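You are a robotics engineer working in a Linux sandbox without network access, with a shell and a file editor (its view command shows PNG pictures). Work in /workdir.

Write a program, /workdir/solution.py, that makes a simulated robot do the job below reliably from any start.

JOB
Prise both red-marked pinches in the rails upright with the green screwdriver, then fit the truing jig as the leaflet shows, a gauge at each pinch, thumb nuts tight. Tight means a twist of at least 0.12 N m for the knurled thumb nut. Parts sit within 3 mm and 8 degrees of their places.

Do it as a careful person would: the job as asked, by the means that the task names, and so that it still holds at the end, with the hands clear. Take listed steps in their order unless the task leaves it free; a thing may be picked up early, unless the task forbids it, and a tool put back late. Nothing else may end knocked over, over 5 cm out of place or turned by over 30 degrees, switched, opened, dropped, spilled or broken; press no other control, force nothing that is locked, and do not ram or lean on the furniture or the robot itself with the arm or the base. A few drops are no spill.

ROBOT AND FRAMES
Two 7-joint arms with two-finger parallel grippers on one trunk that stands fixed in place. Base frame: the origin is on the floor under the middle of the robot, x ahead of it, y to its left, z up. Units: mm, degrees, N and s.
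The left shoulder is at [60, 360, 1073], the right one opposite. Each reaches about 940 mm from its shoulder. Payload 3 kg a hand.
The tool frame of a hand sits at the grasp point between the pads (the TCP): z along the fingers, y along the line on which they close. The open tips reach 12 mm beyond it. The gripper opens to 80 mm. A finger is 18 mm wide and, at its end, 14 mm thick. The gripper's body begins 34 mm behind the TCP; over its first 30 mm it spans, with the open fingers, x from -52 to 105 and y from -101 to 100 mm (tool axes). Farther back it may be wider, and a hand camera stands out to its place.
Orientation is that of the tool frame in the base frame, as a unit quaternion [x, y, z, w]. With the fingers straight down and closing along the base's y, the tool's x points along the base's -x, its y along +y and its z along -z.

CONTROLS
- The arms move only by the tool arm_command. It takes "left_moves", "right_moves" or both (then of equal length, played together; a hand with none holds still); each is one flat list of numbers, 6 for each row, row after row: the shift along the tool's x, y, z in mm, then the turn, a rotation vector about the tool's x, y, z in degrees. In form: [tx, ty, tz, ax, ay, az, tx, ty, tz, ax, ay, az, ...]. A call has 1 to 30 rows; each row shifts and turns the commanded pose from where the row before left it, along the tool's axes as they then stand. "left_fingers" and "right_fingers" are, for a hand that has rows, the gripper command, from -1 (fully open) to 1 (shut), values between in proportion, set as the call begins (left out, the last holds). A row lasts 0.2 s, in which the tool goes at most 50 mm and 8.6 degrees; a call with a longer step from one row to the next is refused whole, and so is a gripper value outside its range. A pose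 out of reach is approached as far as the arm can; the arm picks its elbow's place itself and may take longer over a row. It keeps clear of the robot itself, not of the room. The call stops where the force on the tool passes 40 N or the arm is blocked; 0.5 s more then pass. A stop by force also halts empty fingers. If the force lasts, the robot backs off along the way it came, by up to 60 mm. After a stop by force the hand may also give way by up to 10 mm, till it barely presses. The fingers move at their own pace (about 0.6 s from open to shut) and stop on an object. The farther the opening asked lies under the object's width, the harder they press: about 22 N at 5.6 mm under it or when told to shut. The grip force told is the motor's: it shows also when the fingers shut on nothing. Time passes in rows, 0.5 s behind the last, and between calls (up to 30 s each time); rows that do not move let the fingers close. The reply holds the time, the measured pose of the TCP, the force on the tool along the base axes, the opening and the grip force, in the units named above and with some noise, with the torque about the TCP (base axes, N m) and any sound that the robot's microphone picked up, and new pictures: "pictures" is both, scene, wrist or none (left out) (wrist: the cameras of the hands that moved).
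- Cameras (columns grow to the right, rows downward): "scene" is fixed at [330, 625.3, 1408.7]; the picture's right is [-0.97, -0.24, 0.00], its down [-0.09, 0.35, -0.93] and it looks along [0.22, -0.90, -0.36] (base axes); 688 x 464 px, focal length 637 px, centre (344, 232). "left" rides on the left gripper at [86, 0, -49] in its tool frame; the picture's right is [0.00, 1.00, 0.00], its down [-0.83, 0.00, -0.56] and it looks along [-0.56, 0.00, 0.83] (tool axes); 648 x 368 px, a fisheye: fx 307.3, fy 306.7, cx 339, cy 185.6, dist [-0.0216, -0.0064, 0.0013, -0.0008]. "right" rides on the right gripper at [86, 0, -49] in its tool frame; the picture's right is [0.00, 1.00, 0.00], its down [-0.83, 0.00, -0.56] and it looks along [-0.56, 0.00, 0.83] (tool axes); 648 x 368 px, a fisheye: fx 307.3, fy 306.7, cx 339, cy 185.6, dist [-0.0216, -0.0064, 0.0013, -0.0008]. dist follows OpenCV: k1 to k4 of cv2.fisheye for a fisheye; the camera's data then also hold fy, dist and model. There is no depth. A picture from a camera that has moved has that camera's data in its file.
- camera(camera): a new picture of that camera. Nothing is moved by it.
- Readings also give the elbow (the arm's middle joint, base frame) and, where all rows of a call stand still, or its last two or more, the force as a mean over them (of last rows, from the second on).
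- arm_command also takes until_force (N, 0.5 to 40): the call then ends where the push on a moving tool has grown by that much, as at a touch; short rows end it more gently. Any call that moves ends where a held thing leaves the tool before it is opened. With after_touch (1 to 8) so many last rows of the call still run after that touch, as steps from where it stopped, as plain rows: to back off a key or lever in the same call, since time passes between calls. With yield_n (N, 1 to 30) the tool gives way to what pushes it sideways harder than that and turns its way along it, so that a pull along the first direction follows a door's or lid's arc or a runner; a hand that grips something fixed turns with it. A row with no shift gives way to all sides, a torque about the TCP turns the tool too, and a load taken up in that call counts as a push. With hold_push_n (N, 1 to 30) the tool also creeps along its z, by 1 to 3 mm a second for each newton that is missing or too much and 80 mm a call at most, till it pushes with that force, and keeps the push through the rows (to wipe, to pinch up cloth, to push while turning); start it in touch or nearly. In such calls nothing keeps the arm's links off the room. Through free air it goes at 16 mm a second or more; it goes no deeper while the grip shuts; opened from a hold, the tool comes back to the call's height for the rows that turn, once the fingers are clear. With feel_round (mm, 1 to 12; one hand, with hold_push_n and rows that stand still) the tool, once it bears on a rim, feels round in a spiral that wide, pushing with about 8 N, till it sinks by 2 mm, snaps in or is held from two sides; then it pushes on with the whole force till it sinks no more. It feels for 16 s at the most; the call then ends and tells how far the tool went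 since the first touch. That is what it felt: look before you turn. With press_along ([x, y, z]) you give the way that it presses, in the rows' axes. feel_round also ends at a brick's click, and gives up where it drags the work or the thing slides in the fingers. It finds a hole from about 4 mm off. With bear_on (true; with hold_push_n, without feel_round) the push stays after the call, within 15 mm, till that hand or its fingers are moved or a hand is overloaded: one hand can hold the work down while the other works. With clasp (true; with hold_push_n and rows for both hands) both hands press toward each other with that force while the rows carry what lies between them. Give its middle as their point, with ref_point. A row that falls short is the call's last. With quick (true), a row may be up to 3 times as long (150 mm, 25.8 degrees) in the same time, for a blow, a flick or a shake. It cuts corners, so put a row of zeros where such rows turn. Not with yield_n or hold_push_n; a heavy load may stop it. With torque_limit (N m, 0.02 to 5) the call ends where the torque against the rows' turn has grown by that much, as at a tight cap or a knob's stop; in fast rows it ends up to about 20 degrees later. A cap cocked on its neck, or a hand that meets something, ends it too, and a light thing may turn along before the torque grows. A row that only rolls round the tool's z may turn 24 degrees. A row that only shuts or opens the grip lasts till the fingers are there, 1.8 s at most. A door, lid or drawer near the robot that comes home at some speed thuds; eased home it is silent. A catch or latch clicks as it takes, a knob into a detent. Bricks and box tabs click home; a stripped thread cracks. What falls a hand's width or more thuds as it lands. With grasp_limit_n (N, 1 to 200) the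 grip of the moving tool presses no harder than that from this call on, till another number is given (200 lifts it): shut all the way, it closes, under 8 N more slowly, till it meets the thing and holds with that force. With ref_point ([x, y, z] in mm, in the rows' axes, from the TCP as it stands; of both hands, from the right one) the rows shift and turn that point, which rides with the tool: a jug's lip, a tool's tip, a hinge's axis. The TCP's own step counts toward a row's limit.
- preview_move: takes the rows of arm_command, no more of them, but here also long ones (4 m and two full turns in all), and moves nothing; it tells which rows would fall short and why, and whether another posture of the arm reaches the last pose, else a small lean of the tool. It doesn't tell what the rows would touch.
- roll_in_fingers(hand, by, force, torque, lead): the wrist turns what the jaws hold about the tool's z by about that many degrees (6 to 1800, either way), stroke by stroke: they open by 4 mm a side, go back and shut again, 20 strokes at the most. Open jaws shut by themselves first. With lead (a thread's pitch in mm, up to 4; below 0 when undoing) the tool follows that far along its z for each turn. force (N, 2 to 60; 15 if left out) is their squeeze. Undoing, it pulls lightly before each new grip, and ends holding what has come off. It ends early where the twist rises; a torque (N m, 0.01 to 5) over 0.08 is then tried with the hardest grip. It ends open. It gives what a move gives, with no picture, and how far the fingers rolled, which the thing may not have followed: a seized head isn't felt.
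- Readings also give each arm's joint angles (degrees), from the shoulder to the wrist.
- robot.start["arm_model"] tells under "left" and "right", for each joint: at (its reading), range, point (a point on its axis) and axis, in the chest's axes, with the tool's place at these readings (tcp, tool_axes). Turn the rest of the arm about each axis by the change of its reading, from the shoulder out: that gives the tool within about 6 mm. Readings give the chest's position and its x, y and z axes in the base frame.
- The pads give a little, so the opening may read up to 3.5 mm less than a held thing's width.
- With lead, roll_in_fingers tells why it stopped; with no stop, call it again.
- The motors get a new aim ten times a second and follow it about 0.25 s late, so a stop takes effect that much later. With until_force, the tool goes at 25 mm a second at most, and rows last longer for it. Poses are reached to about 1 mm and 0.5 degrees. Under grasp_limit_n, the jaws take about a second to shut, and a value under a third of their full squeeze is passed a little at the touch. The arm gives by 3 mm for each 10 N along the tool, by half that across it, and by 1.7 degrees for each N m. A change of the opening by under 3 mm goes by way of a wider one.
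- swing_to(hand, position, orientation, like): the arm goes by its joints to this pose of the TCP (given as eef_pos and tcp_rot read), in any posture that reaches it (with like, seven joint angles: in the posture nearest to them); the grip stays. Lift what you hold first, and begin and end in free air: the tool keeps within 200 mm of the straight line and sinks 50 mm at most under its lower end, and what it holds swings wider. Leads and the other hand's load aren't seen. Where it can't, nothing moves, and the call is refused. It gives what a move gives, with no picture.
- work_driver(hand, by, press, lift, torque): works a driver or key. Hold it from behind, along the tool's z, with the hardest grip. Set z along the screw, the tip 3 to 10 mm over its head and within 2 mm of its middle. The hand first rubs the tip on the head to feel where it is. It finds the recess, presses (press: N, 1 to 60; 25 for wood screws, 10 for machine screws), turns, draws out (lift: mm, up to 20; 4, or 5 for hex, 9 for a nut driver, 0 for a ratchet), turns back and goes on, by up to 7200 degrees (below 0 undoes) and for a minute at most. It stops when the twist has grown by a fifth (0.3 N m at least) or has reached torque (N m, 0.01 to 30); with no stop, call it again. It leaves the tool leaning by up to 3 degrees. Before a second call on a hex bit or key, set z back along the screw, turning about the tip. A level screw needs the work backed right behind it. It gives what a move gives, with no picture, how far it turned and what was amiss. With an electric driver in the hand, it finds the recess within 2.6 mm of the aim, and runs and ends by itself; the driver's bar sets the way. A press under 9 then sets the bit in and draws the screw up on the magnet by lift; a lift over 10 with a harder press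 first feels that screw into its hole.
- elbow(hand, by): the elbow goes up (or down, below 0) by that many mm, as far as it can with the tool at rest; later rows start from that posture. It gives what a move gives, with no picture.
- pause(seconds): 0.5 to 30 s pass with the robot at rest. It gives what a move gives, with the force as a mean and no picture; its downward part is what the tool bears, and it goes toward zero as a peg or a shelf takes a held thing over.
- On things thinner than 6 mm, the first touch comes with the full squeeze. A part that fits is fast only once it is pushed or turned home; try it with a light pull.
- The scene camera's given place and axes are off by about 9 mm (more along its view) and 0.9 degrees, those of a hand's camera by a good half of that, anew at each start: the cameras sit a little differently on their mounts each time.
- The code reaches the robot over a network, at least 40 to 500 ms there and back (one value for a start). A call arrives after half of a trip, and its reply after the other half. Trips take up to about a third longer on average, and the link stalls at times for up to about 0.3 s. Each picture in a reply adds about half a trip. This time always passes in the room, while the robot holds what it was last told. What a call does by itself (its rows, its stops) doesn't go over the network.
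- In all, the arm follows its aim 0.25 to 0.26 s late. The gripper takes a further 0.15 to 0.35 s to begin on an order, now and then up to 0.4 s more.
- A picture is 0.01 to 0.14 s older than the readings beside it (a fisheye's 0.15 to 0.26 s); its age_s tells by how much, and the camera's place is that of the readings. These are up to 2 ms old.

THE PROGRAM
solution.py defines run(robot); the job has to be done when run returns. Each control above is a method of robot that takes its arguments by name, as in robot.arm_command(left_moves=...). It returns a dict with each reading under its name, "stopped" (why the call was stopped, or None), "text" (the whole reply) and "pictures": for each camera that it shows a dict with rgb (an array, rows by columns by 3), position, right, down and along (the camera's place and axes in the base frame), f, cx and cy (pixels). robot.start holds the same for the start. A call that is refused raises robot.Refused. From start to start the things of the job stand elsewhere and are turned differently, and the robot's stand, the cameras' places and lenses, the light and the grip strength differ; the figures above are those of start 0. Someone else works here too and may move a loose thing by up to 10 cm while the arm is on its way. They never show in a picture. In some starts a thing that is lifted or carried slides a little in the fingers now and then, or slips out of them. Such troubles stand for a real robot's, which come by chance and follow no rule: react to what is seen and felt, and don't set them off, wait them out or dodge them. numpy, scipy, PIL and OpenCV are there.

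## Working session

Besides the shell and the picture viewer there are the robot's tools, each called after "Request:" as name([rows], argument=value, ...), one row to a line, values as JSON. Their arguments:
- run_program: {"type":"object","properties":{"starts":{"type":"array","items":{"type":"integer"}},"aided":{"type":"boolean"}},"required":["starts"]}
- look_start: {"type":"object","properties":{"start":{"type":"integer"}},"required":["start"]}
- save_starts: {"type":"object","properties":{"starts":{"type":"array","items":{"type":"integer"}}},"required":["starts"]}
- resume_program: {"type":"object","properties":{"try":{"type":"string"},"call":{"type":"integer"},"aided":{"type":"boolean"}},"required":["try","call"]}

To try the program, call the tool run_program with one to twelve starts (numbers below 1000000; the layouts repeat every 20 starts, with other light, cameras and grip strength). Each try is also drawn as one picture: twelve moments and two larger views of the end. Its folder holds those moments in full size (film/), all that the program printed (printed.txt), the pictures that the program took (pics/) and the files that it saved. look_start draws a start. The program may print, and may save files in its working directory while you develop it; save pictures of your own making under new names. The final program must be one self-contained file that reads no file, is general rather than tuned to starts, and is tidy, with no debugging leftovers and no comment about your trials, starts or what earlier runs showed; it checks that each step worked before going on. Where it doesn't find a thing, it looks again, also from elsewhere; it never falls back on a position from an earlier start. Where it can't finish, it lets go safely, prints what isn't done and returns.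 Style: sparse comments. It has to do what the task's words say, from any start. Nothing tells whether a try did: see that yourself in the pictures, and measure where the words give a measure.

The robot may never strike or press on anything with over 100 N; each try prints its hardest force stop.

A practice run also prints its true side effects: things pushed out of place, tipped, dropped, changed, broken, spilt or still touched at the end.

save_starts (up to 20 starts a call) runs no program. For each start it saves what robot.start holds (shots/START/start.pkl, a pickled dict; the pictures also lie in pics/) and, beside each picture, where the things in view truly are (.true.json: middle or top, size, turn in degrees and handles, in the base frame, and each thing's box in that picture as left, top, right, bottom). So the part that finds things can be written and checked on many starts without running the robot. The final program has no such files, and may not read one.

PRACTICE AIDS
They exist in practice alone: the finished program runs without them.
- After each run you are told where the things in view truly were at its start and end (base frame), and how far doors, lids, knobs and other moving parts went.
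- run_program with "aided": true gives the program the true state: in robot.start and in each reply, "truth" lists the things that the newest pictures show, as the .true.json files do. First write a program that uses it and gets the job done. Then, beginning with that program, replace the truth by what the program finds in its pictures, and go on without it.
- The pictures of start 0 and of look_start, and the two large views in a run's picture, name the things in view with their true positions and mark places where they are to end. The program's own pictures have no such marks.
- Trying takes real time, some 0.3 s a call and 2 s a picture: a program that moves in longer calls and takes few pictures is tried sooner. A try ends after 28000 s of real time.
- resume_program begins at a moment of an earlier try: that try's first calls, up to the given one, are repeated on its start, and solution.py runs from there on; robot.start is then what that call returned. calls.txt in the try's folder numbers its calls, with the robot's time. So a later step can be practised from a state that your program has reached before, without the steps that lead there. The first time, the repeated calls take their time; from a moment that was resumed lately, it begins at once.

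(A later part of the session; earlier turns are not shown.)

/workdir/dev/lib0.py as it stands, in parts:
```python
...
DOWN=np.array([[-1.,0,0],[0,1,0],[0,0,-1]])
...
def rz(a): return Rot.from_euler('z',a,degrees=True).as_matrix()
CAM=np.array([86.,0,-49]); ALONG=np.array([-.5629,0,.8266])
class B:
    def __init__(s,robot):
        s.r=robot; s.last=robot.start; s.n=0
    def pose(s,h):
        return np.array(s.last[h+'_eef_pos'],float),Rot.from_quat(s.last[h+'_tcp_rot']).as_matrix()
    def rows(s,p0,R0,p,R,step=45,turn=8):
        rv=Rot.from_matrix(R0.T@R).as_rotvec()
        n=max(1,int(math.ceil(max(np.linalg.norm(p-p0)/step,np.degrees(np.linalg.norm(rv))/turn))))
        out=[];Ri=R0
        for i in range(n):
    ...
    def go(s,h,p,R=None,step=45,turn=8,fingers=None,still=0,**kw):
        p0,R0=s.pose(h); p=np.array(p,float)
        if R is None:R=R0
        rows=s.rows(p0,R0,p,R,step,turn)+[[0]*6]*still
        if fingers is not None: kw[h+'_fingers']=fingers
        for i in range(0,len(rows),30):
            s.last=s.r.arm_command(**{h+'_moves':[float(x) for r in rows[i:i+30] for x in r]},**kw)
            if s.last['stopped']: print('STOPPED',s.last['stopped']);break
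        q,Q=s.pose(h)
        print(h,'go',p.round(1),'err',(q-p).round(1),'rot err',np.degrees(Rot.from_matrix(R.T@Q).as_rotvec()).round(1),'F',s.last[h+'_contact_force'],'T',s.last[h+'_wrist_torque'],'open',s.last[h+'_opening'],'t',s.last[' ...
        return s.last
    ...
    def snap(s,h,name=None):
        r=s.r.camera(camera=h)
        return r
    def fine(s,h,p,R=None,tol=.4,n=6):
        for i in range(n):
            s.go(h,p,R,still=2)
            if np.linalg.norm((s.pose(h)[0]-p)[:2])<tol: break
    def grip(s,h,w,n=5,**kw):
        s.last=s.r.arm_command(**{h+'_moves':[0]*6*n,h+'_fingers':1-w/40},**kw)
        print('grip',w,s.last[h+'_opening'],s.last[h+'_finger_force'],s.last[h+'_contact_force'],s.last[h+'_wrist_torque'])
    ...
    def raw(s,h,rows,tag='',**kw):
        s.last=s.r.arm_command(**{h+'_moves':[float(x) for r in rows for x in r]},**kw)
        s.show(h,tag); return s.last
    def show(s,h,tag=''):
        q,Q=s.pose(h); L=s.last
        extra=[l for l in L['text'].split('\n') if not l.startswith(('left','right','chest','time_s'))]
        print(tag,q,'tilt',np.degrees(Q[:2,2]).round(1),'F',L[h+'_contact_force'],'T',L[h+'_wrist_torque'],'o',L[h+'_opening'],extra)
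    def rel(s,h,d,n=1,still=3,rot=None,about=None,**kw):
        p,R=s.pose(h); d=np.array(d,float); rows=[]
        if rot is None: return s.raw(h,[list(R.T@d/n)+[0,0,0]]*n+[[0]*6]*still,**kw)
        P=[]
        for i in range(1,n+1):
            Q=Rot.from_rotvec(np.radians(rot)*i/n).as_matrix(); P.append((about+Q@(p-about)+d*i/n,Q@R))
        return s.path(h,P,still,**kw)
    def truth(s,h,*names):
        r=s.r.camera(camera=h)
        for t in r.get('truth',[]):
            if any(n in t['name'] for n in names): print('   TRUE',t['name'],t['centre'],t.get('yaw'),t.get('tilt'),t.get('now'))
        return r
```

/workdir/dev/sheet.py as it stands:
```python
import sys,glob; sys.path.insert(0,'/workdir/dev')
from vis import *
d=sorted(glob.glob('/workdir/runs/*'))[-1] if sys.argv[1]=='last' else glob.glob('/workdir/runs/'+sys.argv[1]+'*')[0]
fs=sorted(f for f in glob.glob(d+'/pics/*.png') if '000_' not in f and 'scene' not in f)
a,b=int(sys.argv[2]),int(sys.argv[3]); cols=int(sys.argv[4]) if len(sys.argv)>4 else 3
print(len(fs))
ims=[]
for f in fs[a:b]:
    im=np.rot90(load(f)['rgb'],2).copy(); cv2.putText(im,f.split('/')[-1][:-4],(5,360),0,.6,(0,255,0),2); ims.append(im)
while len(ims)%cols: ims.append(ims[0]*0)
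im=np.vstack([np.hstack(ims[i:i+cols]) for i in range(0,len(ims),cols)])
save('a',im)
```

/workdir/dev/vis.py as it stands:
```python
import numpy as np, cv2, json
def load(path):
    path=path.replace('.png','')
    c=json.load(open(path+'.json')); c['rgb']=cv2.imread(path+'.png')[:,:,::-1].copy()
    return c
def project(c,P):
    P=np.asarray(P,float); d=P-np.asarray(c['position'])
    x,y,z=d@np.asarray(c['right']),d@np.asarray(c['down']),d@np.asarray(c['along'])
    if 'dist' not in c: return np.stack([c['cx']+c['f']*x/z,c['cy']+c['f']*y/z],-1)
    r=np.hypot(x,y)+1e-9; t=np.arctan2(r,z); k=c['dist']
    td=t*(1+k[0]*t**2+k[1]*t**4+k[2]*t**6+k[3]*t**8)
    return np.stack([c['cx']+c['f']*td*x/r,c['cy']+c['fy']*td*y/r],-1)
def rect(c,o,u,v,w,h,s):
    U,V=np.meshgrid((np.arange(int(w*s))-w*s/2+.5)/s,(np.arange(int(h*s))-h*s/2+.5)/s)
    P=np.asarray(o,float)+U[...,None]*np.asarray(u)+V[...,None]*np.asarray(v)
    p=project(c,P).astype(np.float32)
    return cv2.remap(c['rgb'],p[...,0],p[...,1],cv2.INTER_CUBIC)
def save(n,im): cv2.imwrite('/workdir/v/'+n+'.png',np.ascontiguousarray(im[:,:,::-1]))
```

```bash
cd /workdir; d=$(ls -d runs/* | tail -1); echo $d; cat $d/printed.txt| cut -c1-200 | head -84
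```

```text
runs/009_start2
right go [ 350. -480. 1300.] err [0.3 0.8 2.4] rot err [-0.2 -0.1  0. ] F [0.6, 0.0, -0.1] T [-0.03, 0.03, -0.01] open 80.0 t 1.4
left go [ 620.  125. 1260.] err [-0.8 -1.   0.1] rot err [ 0.1 -0.   0.1] F [-0.4, 0.3, -0.5] T [-0.01, 0.0, -0.01] open 40.3 t 4.2
left go [ 605.  125. 1185.] err [0.2 2.4 2. ] rot err [ 0.1 -0.   0.1] F [-0.6, -0.6, 0.2] T [0.02, -0.01, 0.0] open 40.3 t 6.0
left go [ 605.  125. 1185.] err [ 0.1 -0.4 -0.7] rot err [-0.2 -0.  -0.3] F [-0.8, 0.0, -1.4] T [-0.02, 0.02, 0.01] open 40.3 t 7.5
left go [ 605.  125. 1185.] err [ 0.6 -0.3 -0.4] rot err [-0.1 -0.   0.1] F [0.0, 0.5, -1.0] T [-0.02, -0.02, -0.02] open 40.3 t 9.0
left go [ 605.  125. 1185.] err [-0.4 -0.5 -0.4] rot err [-0.1 -0.   0.1] F [0.9, -0.2, 0.6] T [-0.02, 0.01, -0.01] open 40.3 t 10.6
left go [ 605.  125. 1185.] err [-0.5  0.6 -0.6] rot err [ 0.2 -0.1 -0.1] F [0.3, -0.2, 0.3] T [-0.04, 0.01, -0.02] open 40.3 t 12.1
left go [ 605.  125. 1185.] err [-0.3 -0.6 -0.5] rot err [-0.1  0.5  0. ] F [-0.3, 0.6, 0.5] T [0.01, -0.03, -0.02] open 40.3 t 13.7
left go [ 620.  125. 1148.] err [ 0.6 -1.   0.5] rot err [ 0.2 -0.  -0.2] F [0.2, 0.0, -0.4] T [-0.01, -0.01, -0.05] open 40.3 t 15.7
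grip 0 27.5 41.3 [-0.1, 0.5, -0.2] [0.02, 0.02, -0.02]
 [ 619.4  124.  1268.3] tilt [40.5 -0.2] F [0.4, 0.9, -1.3] T [-0.02, 0.01, 0.0] o 27.5 []
left go [ 590.   -42.  1230.7] err [ 0.5  0.2 -0.8] rot err [-0.   0.1 -0.1] F [-0.2, 0.4, -0.7] T [-0.01, -0.05, -0.03] open 27.5 t 25.4
left go [ 590.   -42.  1175.7] err [ 0.4 -0.9  0.1] rot err [0.  0.1 0. ] F [-0.7, -0.2, -1.8] T [0.0, -0.02, 0.0] open 27.5 t 27.1
left go [ 590.   -42.  1175.7] err [0.9 0.1 0. ] rot err [0.  0.1 0. ] F [-0.2, -0.6, -0.6] T [-0.03, -0.01, 0.0] open 27.5 t 28.7
left go [ 590.   -42.  1175.7] err [ 0.  -0.1 -0.2] rot err [0.  0.1 0. ] F [0.7, 0.2, -0.8] T [-0.03, 0.0, 0.0] open 27.5 t 30.2
floor [ 589.6  -41.5 1155.7] tilt [  0.  -40.4] F [0.3, -0.7, 0.7] T [-0.02, -0.07, 0.03] o 27.5 ["stopped in row 9 (left hand): the force on the tool changed by as much as was asked; the commanded po
      tip [-0.4 58.9  3. ] moment [ 0.11 -0.02  0.03] axial 1.9
up [ 590.   -40.6 1168.3] tilt [  0.1 -40.7] F [-0.7, -0.2, -1.1] T [0.02, -0.02, 0.03] o 27.5 []
      tip [ 0.5 58.7 15.6] moment [ 0.06 -0.15  0.03] axial 0.1
side [ 593.9  -41.3 1169.6] tilt [ -0.1 -40.7] F [-1.5, -0.4, 0.1] T [-0.03, 0.32, 0.03] o 27.5 []
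      tip [ 2.9 57.6 16.9] moment [0.04 0.05 0.03] axial 1.3
slide [ 593.9  -13.8 1169. ] tilt [ -0.1 -40.7] F [-0.6, 0.2, -1.4] T [0.05, 0.14, 0.01] o 27.5 []
      tip [ 3.4 85.5 16.3] moment [0.01 0.03 0.01] axial -0.2
deep [ 592.8  -14.1 1164.8] tilt [  0.  -40.6] F [0.3, -0.4, -1.2] T [0.04, 0.22, 0.01] o 27.5 []
push [ 592.2  -13.1 1160.4] tilt [  0.1 -40.6] F [-1.8, -0.3, 9.3] T [0.06, 0.32, 0.0] o 27.5 []
      tip [ 2.4 86.4  7.7] moment [ 0.12 -0.    0.  ] axial 10.5
lean14 [ 550.7  -12.3 1155.4] tilt [ 10.2 -41. ] F [0.4, -0.3, 11.0] T [-0.12, 0.19, -0.06] o 27.5 []
      tip [ 5.7 85.6  8.4] moment [-0.04  0.81 -0.05] axial 11.7
lean3 [ 583.   -13.1 1156.8] tilt [  2.4 -40.6] F [-1.6, 0.5, 11.2] T [0.16, 0.28, -0.02] o 27.5 []
      tip [ 3.2 86.6  4.4] moment [ 0.07  0.12 -0.02] axial 12.5
   TRUE near pinched rail [588.0, -15.0, 982.0] None None 15.3
   TRUE far pinched rail [592.0, -185.0, 982.0] None None 18.0
lean17 [ 542.3  -12.7 1150.5] tilt [ 12.2 -40.8] F [1.1, 0.6, 12.5] T [-0.01, 0.11, -0.03] o 27.5 []
      tip [ 6.2 86.   6. ] moment [-0.1   1.04 -0.06] axial 12.8
lean5 [ 577.1  -12.1 1154.5] tilt [  3.7 -40.8] F [-2.8, 0.7, 8.7] T [0.09, 0.31, 0.03] o 27.5 []
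      tip [ 3.3 86.7  2.5] moment [-0.02 -0.03  0.02] axial 10.1
   TRUE near pinched rail [587.0, -15.0, 982.0] None None 7.9
   TRUE far pinched rail [592.0, -185.0, 982.0] None None 18.0
lean22 [ 526.5  -13.4 1143.7] tilt [ 15.6 -40.7] F [-0.3, 0.2, 12.3] T [-0.06, 0.19, -0.04] o 27.5 []
      tip [ 5.8 85.8  4.8] moment [-0.08  1.07 -0.05] axial 12.6
lean0 [ 592.1  -12.4 1154.9] tilt [ -0.3 -40.5] F [-2.8, 0.9, 6.0] T [0.17, 0.44, -0.02] o 27.5 []
      tip [ 1.5 87.7  2.2] moment [ 0.01 -0.07 -0.02] axial 7.2
   TRUE near pinched rail [586.0, -15.0, 982.0] None None 0.3
   TRUE far pinched rail [592.0, -185.0, 982.0] None None 18.0
 [ 590.2  -14.5 1185.6] tilt [  0.2 -40.6] F [0.1, -0.3, -1.7] T [0.0, 0.0, 0.03] o 27.5 []
   TRUE green flat screwdriver [591.0, -14.0, 1108.0] -46.0 90 None
   TRUE near pinched rail [586.0, -15.0, 982.0] None None 0.3
   TRUE far pinched rail [592.0, -185.0, 982.0] None None 18.0
left go [ 590.   -15.  1230.7] err [-0.7  2.1 -0.8] rot err [-0.2 -0.3 -0.2] F [0.7, -0.8, -1.1] T [-0.02, -0.03, 0.0] open 27.5 t 70.4
left go [ 590.  -158.  1230.7] err [-0.6  1.3 -2.7] rot err [0.2 0.1 0. ] F [-0.3, -0.4, -0.1] T [-0.03, 0.03, 0.0] open 27.5 t 72.8
left go [ 590.  -158.  1175.7] err [ 2.7 -0.9  3.5] rot err [0.2 0.1 0. ] F [-0.8, -0.5, -0.3] T [-0.03, 0.01, -0.02] open 27.5 t 74.6
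left go [ 590.  -158.  1175.7] err [-0.1 -2.1 -0.7] rot err [-0.2  0.  -0.3] F [-0.4, -0.5, -0.8] T [0.02, -0.04, -0.01] open 27.5 t 76.1
left go [ 590.  -158.  1175.7] err [ 1.6 -0.1  0.2] rot err [0.1 0.  0. ] F [-0.7, 0.5, -2.2] T [0.02, -0.01, -0.02] open 27.5 t 77.7
left go [ 590.  -158.  1175.7] err [-0.6  0.2 -0.1] rot err [ 0.3  0.  -0. ] F [1.0, 0.1, -1.4] T [0.04, 0.04, -0.01] open 27.5 t 79.3
floor [ 587.7 -156.4 1168.9] tilt [ -0.1 -40.7] F [-0.8, -0.6, -0.3] T [-0.05, -0.03, -0.01] o 27.5 ["stopped in row 4 (left hand): the force on the tool changed by as much as was asked; the commanded
      tip [ -2.8 -57.1  16.2] moment [ 0.06 -0.17 -0.01] axial 0.9
up [ 586.4 -157.1 1181.4] tilt [  0.2 -40.6] F [0.8, 0.0, -1.0] T [0.0, -0.03, -0.01] o 27.5 []
      tip [ -2.3 -57.3  28.7] moment [ 0.    0.11 -0.01] axial 0.2
side [ 582.3 -157.1 1182.1] tilt [  0.2 -40.6] F [-0.2, -0.1, -0.6] T [0.0, -0.02, -0.01] o 27.5 []
      tip [ -6.4 -57.3  29.4] moment [ 0.02 -0.06 -0.01] axial 0.6
slide [ 582.9 -183.  1181.8] tilt [  0.2 -40.6] F [-0.5, -1.1, -0.6] T [0.02, -0.01, -0.01] o 27.5 []
      tip [ -6.  -83.2  29.1] moment [ 0.22 -0.1  -0.01] axial 0.6
deep [ 584.2 -184.2 1178.6] tilt [  0.2 -40.6] F [-0.4, 0.8, -0.7] T [0.04, -0.01, 0.02] o 27.5 []
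push [ 583.7 -183.4 1168.8] tilt [  0.3 -40.6] F [-0.7, -0.6, 8.8] T [0.1, 0.07, 0.02] o 27.5 []
      tip [ -4.9 -83.9  16.1] moment [ 0.21 -0.04  0.02] axial 10.0
lean14 [ 624.  -184.8 1146.2] tilt [-10.4 -40.6] F [-1.5, -0.2, 2.1] T [-0.02, 0.54, 0.01] o 27.5 []
      tip [-11.8 -85.1  -0.6] moment [0.02 0.13 0.  ] axial 2.8
lean3 [ 591.  -183.6 1151.4] tilt [ -2.2 -40.8] F [-0.8, 0.0, 9.0] T [-0.17, 0.24, 0.03] o 27.5 []
      tip [ -9.1 -85.   -1. ] moment [-0.16 -0.01  0.03] axial 10.1
   TRUE far pinched rail [592.0, -185.0, 982.0] None None 18.0
   TRUE near pinched rail [586.0, -15.0, 982.0] None None 0.3
lean17 [ 631.1 -182.3 1143.4] tilt [-11.7 -40.8] F [0.0, 0.1, 10.7] T [0.07, 0.59, 0.0] o 27.5 []
      tip [-12.1 -83.5  -1.3] moment [ 0.07 -0.04  0.01] axial 11.4
lean5 [ 596.1 -183.2 1150.6] tilt [ -3.5 -40.8] F [-0.7, -0.7, 9.8] T [-0.05, 0.36, -0.01] o 27.7 []
      tip [-10.  -84.7  -1.4] moment [ 0.09  0.06 -0.02] axial 10.9
   TRUE far pinched rail [592.0, -185.0, 982.0] None None 18.0
   TRUE near pinched rail [586.0, -15.0, 982.0] None None 0.3
lean22 [ 646.9 -182.7 1136.7] tilt [-16.  -40.6] F [-0.5, 0.9, 9.8] T [0.12, 0.83, -0.05] o 27.4 []
      tip [-13.8 -83.   -1.6] moment [-0.03 -0.03  0.01] axial 9.9
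lean0 [ 579.5 -183.5 1151. ] tilt [ -0.1 -40.9] F [-1.5, -0.8, 13.4] T [-0.03, 0.4, -0.02] o 27.5 []
      tip [-10.7 -85.1  -1.7] moment [ 0.14  0.13 -0.02] axial 14.6
   TRUE far pinched rail [592.0, -185.0, 982.0] None None 18.0
   TRUE near pinched rail [586.0, -15.0, 982.0] None None 0.3
 [ 582.7 -185.4 1179.8] tilt [  0.1 -40.6] F [-0.1, -0.1, -1.9] T [0.02, 0.02, 0.01] o 27.5 []
```

```bash
cd /workdir; python3 - <<'E'
s=open('/workdir/dev/lib0.py').read()
s=s.replace("if not l.startswith(('left','right','chest','time_s'))]","if not l.startswith(('left_','right_','chest','time_s','left joints','right joints'))]\n        extra=[e.replace(\"the force on the tool changed by as much as was asked; the commanded pose now lies on the row's line, as far along as the tool got\",'touch') for e in extra]")
s=s.replace("        print(h,'go',","        if s.verbose: print(h,'go',").replace("class B:","class B:\n    verbose=False")
s=s.replace("<tol: break","<tol: break\n        print('fine',i+1,(s.pose(h)[0]-p).round(1))")
open('/workdir/dev/lib0.py','w').write(s)
E
cat dev/lib0.py > solution.py; cat >> solution.py <<'E'
def run(robot):
    b=B(robot)
    h='right'
    x0,y0=540,0
    b.go('left',[380,420,1300])
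    def pick(x,y,z,yaw,w):
        R=rz(yaw)@DOWN
        b.go(h,[x,y,1060],R,still=1,fingers=1-(w+8)/40)
        b.fine(h,[x,y,z+15],R,tol=.7)
        b.go(h,[x,y,z],R,still=2); b.show(h,'at')
        b.grip(h,0); p=b.pose(h)[0]; b.show(h,'gripped')
        b.rel(h,[0,0,80],3)
        b.snap(h)
        return p[2]
    def put(x,y,ztop,zend,w,name,yaw=0,off=(0,0),opening=8):
        R=rz(yaw)@DOWN
        b.go(h,[x,y,1075],R,still=1)
        b.fine(h,[x+off[0],y+off[1],ztop+3],R,tol=.5)
        b.snap(h)
        b.rel(h,[0,0,zend-ztop-5],25,until_force=4,tag='down')
        if b.pose(h)[0][2]>zend+2:
            b.raw(h,[[0]*6]*10,hold_push_n=8,feel_round=3,tag='feel')
            b.rel(h,[0,0,zend-b.pose(h)[0][2]-2],20,until_force=4,tag='down')
        print('   expected',zend)
        if name=='nut':
            for i in range(4):
                b.last=robot.roll_in_fingers(hand=h,by=1800,lead=1.25,torque=0.2); b.show(h,'roll')
                b.truth(h,name)
                if 'twist' in b.last['text'] : break
        b.grip(h,w+opening)
        b.rel(h,[0,0,1075-b.pose(h)[0][2]],4)
        b.truth(h,name)
    z=pick(564,-209,992,90,16); put(x0,y0+42,z-966+990,z-966+977,16,'gauge',yaw=90)
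    z=pick(415,-117,973,0,20); put(x0-23,y0,z-960+1019,z-960+972,20,'spacer')
    z=pick(475,-96,973,0,20); put(x0+23,y0,z-960+1019,z-960+972,20,'spacer',off=(1.5,0))
    z=pick(448,-14,973,0,35); put(x0-23,y0,z-960+1019,z-960+980,35,'roller',off=(0,1.5))
    z=pick(426,125,973,0,35); put(x0+23,y0,z-960+1019,z-960+980,35,'roller')
    z=pick(667,-292,973,0,20); put(x0-23,y0,z-960+1019,z-960+991,20,'spacer',off=(3,0))
    z=pick(600,-322,1020,0,20)
E
```

```text
(no output)
```

Request:
run_program(starts=[4], aided=true)

```text
start 4: the program ran to its end; ended at 221 s after 125 calls; force stops 1, the hardest at 40 N; side effects: none; picture: runs/010_start4/film.png
truly, at the start (base frame, mm): groove gauge middle [564.0, -209.0, 979.0], turned -89.0 degrees; groove gauge middle [565.0, -279.0, 979.0], turned -89.0 degrees; spacer middle [580.0, -322.0, 964.0], turned 76.0 degrees; spacer middle [667.0, -292.0, 964.0], turned -103.0 degrees; ball roller middle [426.0, 125.0, 965.0], turned -116.0 degrees; ball roller middle [448.0, -14.0, 965.0], turned 51.0 degrees; spacer middle [475.0, -96.0, 964.0], turned -53.0 degrees; spacer middle [415.0, -117.0, 964.0], turned 116.0 degrees; roller bridge middle [463.0, 219.0, 964.0], turned 161.0 degrees; knurled thumb nut middle [566.0, -135.0, 979.0], turned -166.0 degrees; knurled thumb nut middle [525.0, -280.0, 986.0], turned -89.0 degrees; green flat screwdriver middle [570.0, 225.0, 1070.0], turned 47.0 degrees; near pinched rail middle [538.0, 85.0, 982.0], turned to 18.0 degrees (shut -2.0, open 24.0); jig parts board middle [503.0, -245.0, 972.0], turned -89.0 degrees; far pinched rail middle [542.0, -85.0, 982.0], turned to 18.0 degrees (shut -2.0, open 24.0); jig leaflet middle [732.0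, -29.0, 1093.0], turned -91.0 degrees
truly, at the end (base frame, mm): groove gauge middle [540.0, 40.0, 989.0], turned -90.0 degrees; groove gauge middle [565.0, -279.0, 979.0], turned -89.0 degrees; spacer middle [580.0, -322.0, 964.0], turned 76.0 degrees; spacer middle [667.0, -292.0, 964.0], turned -103.0 degrees; ball roller middle [429.0, 115.0, 965.0], turned -110.0 degrees; ball roller middle [517.0, 0.0, 985.0], turned 50.0 degrees; spacer middle [563.0, 0.0, 976.0], turned -54.0 degrees; spacer middle [517.0, 0.0, 976.0], turned 112.0 degrees; roller bridge middle [463.0, 219.0, 964.0], turned 161.0 degrees; knurled thumb nut middle [566.0, -135.0, 979.0], turned -166.0 degrees; knurled thumb nut middle [525.0, -280.0, 986.0], turned -89.0 degrees; jig parts board middle [503.0, -245.0, 972.0], turned -89.0 degrees; far pinched rail middle [542.0, -85.0, 982.0], turned to 18.0 degrees (shut -2.0, open 24.0); jig leaflet middle [741.0, -27.0, 1093.0], turned -89.0 degrees; green flat screwdriver middle [570.0, 225.0, 1070.0], turned 47.0 degrees; vice jaw middle [308.0, 600.0, 970.0], slid to 0.0 (shut 0.0, open 80.0)
truly, parts that move: near pinched rail turns from -2 (shut) to 24 (open) degrees: 18 at the start, 18 to 18 on the way, 18 at the end; far pinched rail turns from -2 (shut) to 24 (open) degrees: 18 at the start, 18 to 18 on the way, 18 at the end; vice jaw slides from 0 (shut) to 80 (open) mm: 0 at the start, 0 to 0 on the way, 0 at the end; vice screw bar turns from 0 (shut) to 200 (open) degrees: 0 at the start, 0 to 0 on the way, 0 at the end; top tool cabinet drawer slides from 0 (shut) to 375 (open) mm: 0 at the start, 0 to 0 on the way, 0 at the end; second tool cabinet drawer slides from 0 (shut) to 375 (open) mm: 0 at the start, 0 to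 0 on the way, 0 at the end; third tool cabinet drawer slides from 0 (shut) to 375 (open) mm: 0 at the start, 0 to 0 on the way, 0 at the end
40 N (the readings are from after the stop); the commanded pose is now the measured one']
down [ 563.4    3.8 1032.3] tilt [-0.1  0.1] F [-0.4, -0.1, 0.0] T [-0.02, 0.0, -0.01] o 0.0 ['stops so far: 1, the hardest at 40 N', 'stopped in row 2 (right hand): touch']
   expected 992.3
grip 43 42.9 0.0 [0.2, 0.2, -0.2] [0.01, 0.03, -0.05]
 [ 563.4    3.6 1074.5] tilt [-0.1  0.1] F [0.0, -0.2, 0.3] T [0.01, 0.03, -0.03] o 42.9 ['stops so far: 1, the hardest at 40 N']
   TRUE ball roller [429.0, 115.0, 965.0] -110.0 0 None
   TRUE ball roller [517.0, 0.0, 985.0] 50.0 0 None
   TRUE roller bridge [463.0, 219.0, 964.0] 161.0 0 None
fine 2 [-0.1  0.6  0.3]
at [ 668.  -290.4  985.3] tilt [1.9 1.7] F [-11.0, 0.1, 20.2] T [1.03, -0.75, 0.63] o 27.9 ['stops so far: 1, the hardest at 40 N']
grip 0 0.0 33.7 [-11.2, 0.6, 20.7] [1.05, -0.73, 0.59]
gripped [ 667.7 -290.4  984.9] tilt [1.8 1.7] F [-11.2, 0.6, 20.7] T [1.05, -0.73, 0.59] o 0.0 ['stops so far: 1, the hardest at 40 N']
 [ 669.9 -289.2 1053.9] tilt [-0.1 -0.1] F [-0.5, -0.2, -0.1] T [0.01, 0.01, 0.04] o 0.0 ['stops so far: 1, the hardest at 40 N']
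fine 2 [-0.4 -0.2  0.2]
down [ 518.4   -0.5 1032.5] tilt [0.2 0.5] F [-0.1, -0.7, 0.8] T [-0.01, 0.02, -0.01] o 0.0 ['stops so far: 1, the hardest at 40 N', 'stopped in row 14 (right hand): touch']
feel [ 518.1   -1.8 1032.4] tilt [0.2 0.2] F [-1.6, -3.0, 9.9] T [-0.04, 0.08, 0.02] o 0.0 ['the right tool went since the first touch: [-0.3, -1.1, 0.0]', 'stops so far: 1, the hardest at 40 N']
down [ 518.1   -1.6 1032.4] tilt [0.2 0.2] F [0.4, 0.9, 0.6] T [-0.01, -0.01, 0.0] o 0.0 ['stops so far: 1, the hardest at 40 N', 'stopped in row 4 (right hand): touch']
   expected 1015.9
grip 28 28.1 0.0 [-0.4, -0.7, -0.2] [-0.05, 0.02, -0.02]
 [ 517.9   -1.7 1074.3] tilt [0.2 0.2] F [-1.1, -0.3, -0.1] T [0.02, 0.0, 0.01] o 28.1 ['stops so far: 1, the hardest at 40 N']
   TRUE spacer [667.0, -292.0, 964.0] -103.0 0 None
   TRUE spacer [563.0, 0.0, 976.0] -54.0 0 None
   TRUE spacer [517.0, 0.0, 976.0] 112.0 0 None
fine 6 [ 0.   0.7 -0.2]
at [ 599.  -322.2 1020.4] tilt [-0.1  0.1] F [-0.1, 0.3, 0.2] T [-0.01, 0.01, 0.05] o 28.1 ['stops so far: 1, the hardest at 40 N']
grip 0 0.1 33.8 [0.7, 0.3, 0.6] [-0.03, 0.01, -0.05]
gripped [ 599.  -322.2 1020.5] tilt [-0.1  0.1] F [0.7, 0.3, 0.6] T [-0.03, 0.01, -0.05] o 0.1 ['stops so far: 1, the hardest at 40 N']
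 [ 599.2 -322.4 1101.1] tilt [-0.1  0.1] F [-0.5, -0.5, 0.5] T [-0.01, 0.01, -0.03] o 0.1 ['stops so far: 1, the hardest at 40 N']
```

```bash
cd /workdir; d=$(ls -d runs/* | tail -1); echo $d; cat $d/printed.txt| cut -c1-330 | head -64; python3 dev/sheet.py last 0 18
```

```text
runs/010_start4
fine 6 [ 0.  -0.4  0.2]
at [ 564.6 -207.9  992.2] tilt [-0.2 -0.1] F [0.0, -0.4, 0.2] T [-0.04, -0.02, 0.03] o 24.4 []
grip 0 15.8 43.9 [-0.5, -0.7, 0.1] [-0.02, -0.01, -0.01]
gripped [ 564.6 -208.   992.3] tilt [-0.2 -0.2] F [-0.5, -0.7, 0.1] T [-0.02, -0.01, -0.01] o 15.8 []
 [ 565.3 -208.7 1070.2] tilt [-0.2 -0.1] F [0.0, 0.6, -1.7] T [-0.01, -0.02, 0.04] o 15.8 []
fine 6 [ 0.9  0.2 -0.1]
down [ 540.    41.7 1002.3] tilt [0.2 0.1] F [-0.3, -0.8, -1.3] T [-0.04, 0.04, -0.01] o 15.8 ['stopped in row 26 (right hand): touch']
   expected 1003.3
grip 24 23.4 0.2 [0.5, -0.1, 0.2] [0.0, 0.0, 0.01]
 [ 541.2   40.8 1075.5] tilt [0.2 0.1] F [0.2, 0.4, -1.2] T [-0.03, -0.03, 0.01] o 23.4 []
   TRUE groove gauge [540.0, 40.0, 989.0] -90.0 0 None
   TRUE groove gauge [565.0, -279.0, 979.0] -89.0 0 None
fine 2 [ 0.1 -0.3 -0.6]
at [ 415.3 -117.1  973.1] tilt [-0.1  0. ] F [0.3, -0.7, -0.6] T [0.0, 0.01, 0.02] o 27.5 []
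grip 0 17.7 44.0 [-0.7, -0.2, 0.5] [-0.01, 0.0, -0.01]
gripped [ 415.2 -117.1  973.1] tilt [-0.1 -0. ] F [-0.7, -0.2, 0.5] T [-0.01, 0.0, -0.01] o 17.7 []
 [ 413.1 -117.5 1053.2] tilt [-0.1 -0. ] F [0.9, -0.2, -0.2] T [-0.01, -0.02, -0.03] o 17.7 []
fine 2 [-0.1  0.1 -0.3]
down [ 518.5    2.  1013.4] tilt [-0.1 -0.1] F [0.3, -0.1, 0.1] T [-0.02, 0.02, 0.02] o 17.7 ['stopped in row 13 (right hand): touch']
feel [517.2   0.1 985.7] tilt [0.1 0. ] F [-0.3, 0.5, 0.1] T [-0.03, 0.01, 0.02] o 17.7 ['the right tool went since the first touch: [-1.1, -1.7, -27.5]', 'stopped in row 10 (right hand): it sank and bears again, or is held from two sides; the commanded pose is now the measured one']
down [517.2   0.1 985.7] tilt [0.1 0. ] F [2.0, -1.0, -0.2] T [0.0, 0.03, 0.01] o 17.7 ['stopped in row 14 (right hand): touch']
   expected 985.1
grip 28 27.7 0.1 [0.5, 0.3, 0.1] [-0.02, 0.02, 0.0]
 [ 517.7    0.1 1074.6] tilt [0.1 0. ] F [0.5, 0.2, -0.6] T [-0.01, 0.0, 0.02] o 27.7 []
   TRUE spacer [667.0, -292.0, 964.0] -103.0 0 None
   TRUE spacer [475.0, -96.0, 964.0] -53.0 0 None
   TRUE spacer [517.0, 0.0, 976.0] 113.0 0 None
fine 5 [ 0.4 -0.1  0.2]
at [474.8 -96.6 972.5] tilt [-0.3  0.3] F [-0.5, -0.2, 0.2] T [0.02, -0.01, 0.02] o 27.7 []
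grip 0 18.9 43.5 [-0.1, 0.5, -0.5] [0.0, -0.02, 0.0]
gripped [474.7 -96.5 972.5] tilt [-0.3  0.3] F [-0.1, 0.5, -0.5] T [0.0, -0.02, 0.0] o 18.9 []
 [ 474.3  -96.1 1052.7] tilt [-0.3  0.3] F [0.2, -1.0, 0.0] T [-0.02, 0.01, 0.0] o 18.9 []
fine 1 [-0.1  0.   1.2]
down [ 564.7    1.3 1012.2] tilt [-0.1  0.2] F [-0.2, 0.2, 0.2] T [0.01, 0.0, -0.02] o 18.9 ['stopped in row 13 (right hand): touch']
feel [563.    0.2 985.9] tilt [-0.1  0.2] F [0.5, 1.0, 0.2] T [-0.01, 0.03, 0.01] o 18.9 ['the right tool went since the first touch: [-1.6, -1.1, -26.4]', 'stopped in row 10 (right hand): it sank and bears again, or is held from two sides; the commanded pose is now the measured one']
down [563.    0.2 985.9] tilt [-0.1  0.2] F [-0.4, 0.2, 0.8] T [-0.03, 0.0, 0.01] o 18.9 ['stopped in row 9 (right hand): touch']
   expected 984.5
grip 28 27.8 0.1 [-0.1, -0.2, 0.0] [0.0, 0.02, -0.05]
 [ 562.7    1.3 1074.8] tilt [-0.1  0.2] F [-0.3, 0.4, -1.1] T [0.0, 0.02, 0.02] o 27.8 []
   TRUE spacer [667.0, -292.0, 964.0] -103.0 0 None
   TRUE spacer [563.0, 0.0, 976.0] -54.0 0 None
   TRUE spacer [517.0, 0.0, 976.0] 113.0 0 None
fine 2 [-0.2 -0.1 -0.4]
at [447.1 -14.6 972.5] tilt [ 0.2 -0.2] F [-0.7, -0.5, 0.4] T [0.0, 0.0, 0.03] o 42.5 []
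grip 0 33.3 44.1 [0.0, -0.6, 0.5] [0.03, -0.01, 0.0]
gripped [447.  -14.7 972.6] tilt [-0.2 -0.3] F [0.0, -0.6, 0.5] T [0.03, -0.01, 0.0] o 33.3 []
 [ 447.8  -14.4 1052.3] tilt [-0.2 -0.3] F [0.2, 0.0, -0.4] T [-0.01, -0.01, 0.01] o 33.3 []
fine 1 [0.  0.1 0. ]
down [ 516.7    0.5 1010.9] tilt [ 0.2 -0.2] F [0.0, -0.8, -1.4] T [-0.03, -0.04, 0.02] o 33.3 ['stopped in row 15 (right hand): touch']
feel [515.8  -0.5 992.5] tilt [0.7 0.2] F [0.6, 0.9, 1.5] T [-0.03, -0.01, 0.0] o 33.3 ['the right tool went since the first touch: [-0.6, -0.7, 0.1]', 'stopped in row 10 (right hand): it sank and bears again, or is held from two sides; the commanded pose is now the measured one']
down [515.9  -0.5 992.4] tilt [0.7 0.2] F [1.0, 0.7, 0.0] T [0.01, 0.04, 0.01] o 33.3 ['stopped in row 19 (right hand): touch']
   expected 992.6
grip 43 42.1 0.1 [-0.2, -0.1, -0.6] [0.05, 0.03, 0.0]
 [ 516.1   -0.6 1074.8] tilt [0.7 0.2] F [-1.0, 0.4, 0.2] T [0.02, 0.0, 0.01] o 42.1 []
   TRUE ball roller [426.0, 125.0, 965.0] -116.0 0 None
   TRUE ball roller [517.0, 0.0, 985.0] 50.0 0 None
   TRUE roller bridge [463.0, 219.0, 964.0] 161.0 0 None
fine 2 [0.3 0.6 0.4]
at [425.6 125.3 972.3] tilt [0.2 0.1] F [0.3, -0.6, 0.2] T [-0.03, -0.01, 0.01] o 42.1 []
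grip 0 34.1 44.1 [0.2, 0.7, 0.5] [-0.05, 0.02, -0.01]
gripped [425.6 125.2 972.3] tilt [0.2 0.1] F [0.2, 0.7, 0.5] T [-0.05, 0.02, -0.01] o 34.1 []
 [ 425.9  125.  1052.7] tilt [0.3 0.1] F [0.4, 0.6, -0.3] T [0.01, 0.01, -0.01] o 0.0 ['stopped in row 6 (right hand): the held thing left the tool; the commanded pose is now the measured one']
fine 6 [-0.5  0.4  0. ]
down [ 562.6    0.3 1032.4] tilt [-0.2  0.1] F [-0.3, 0.0, -0.2] T [-0.01, -0.01, 0.0] o 0.0 ['stopped in row 4 (right hand): touch']
19
```

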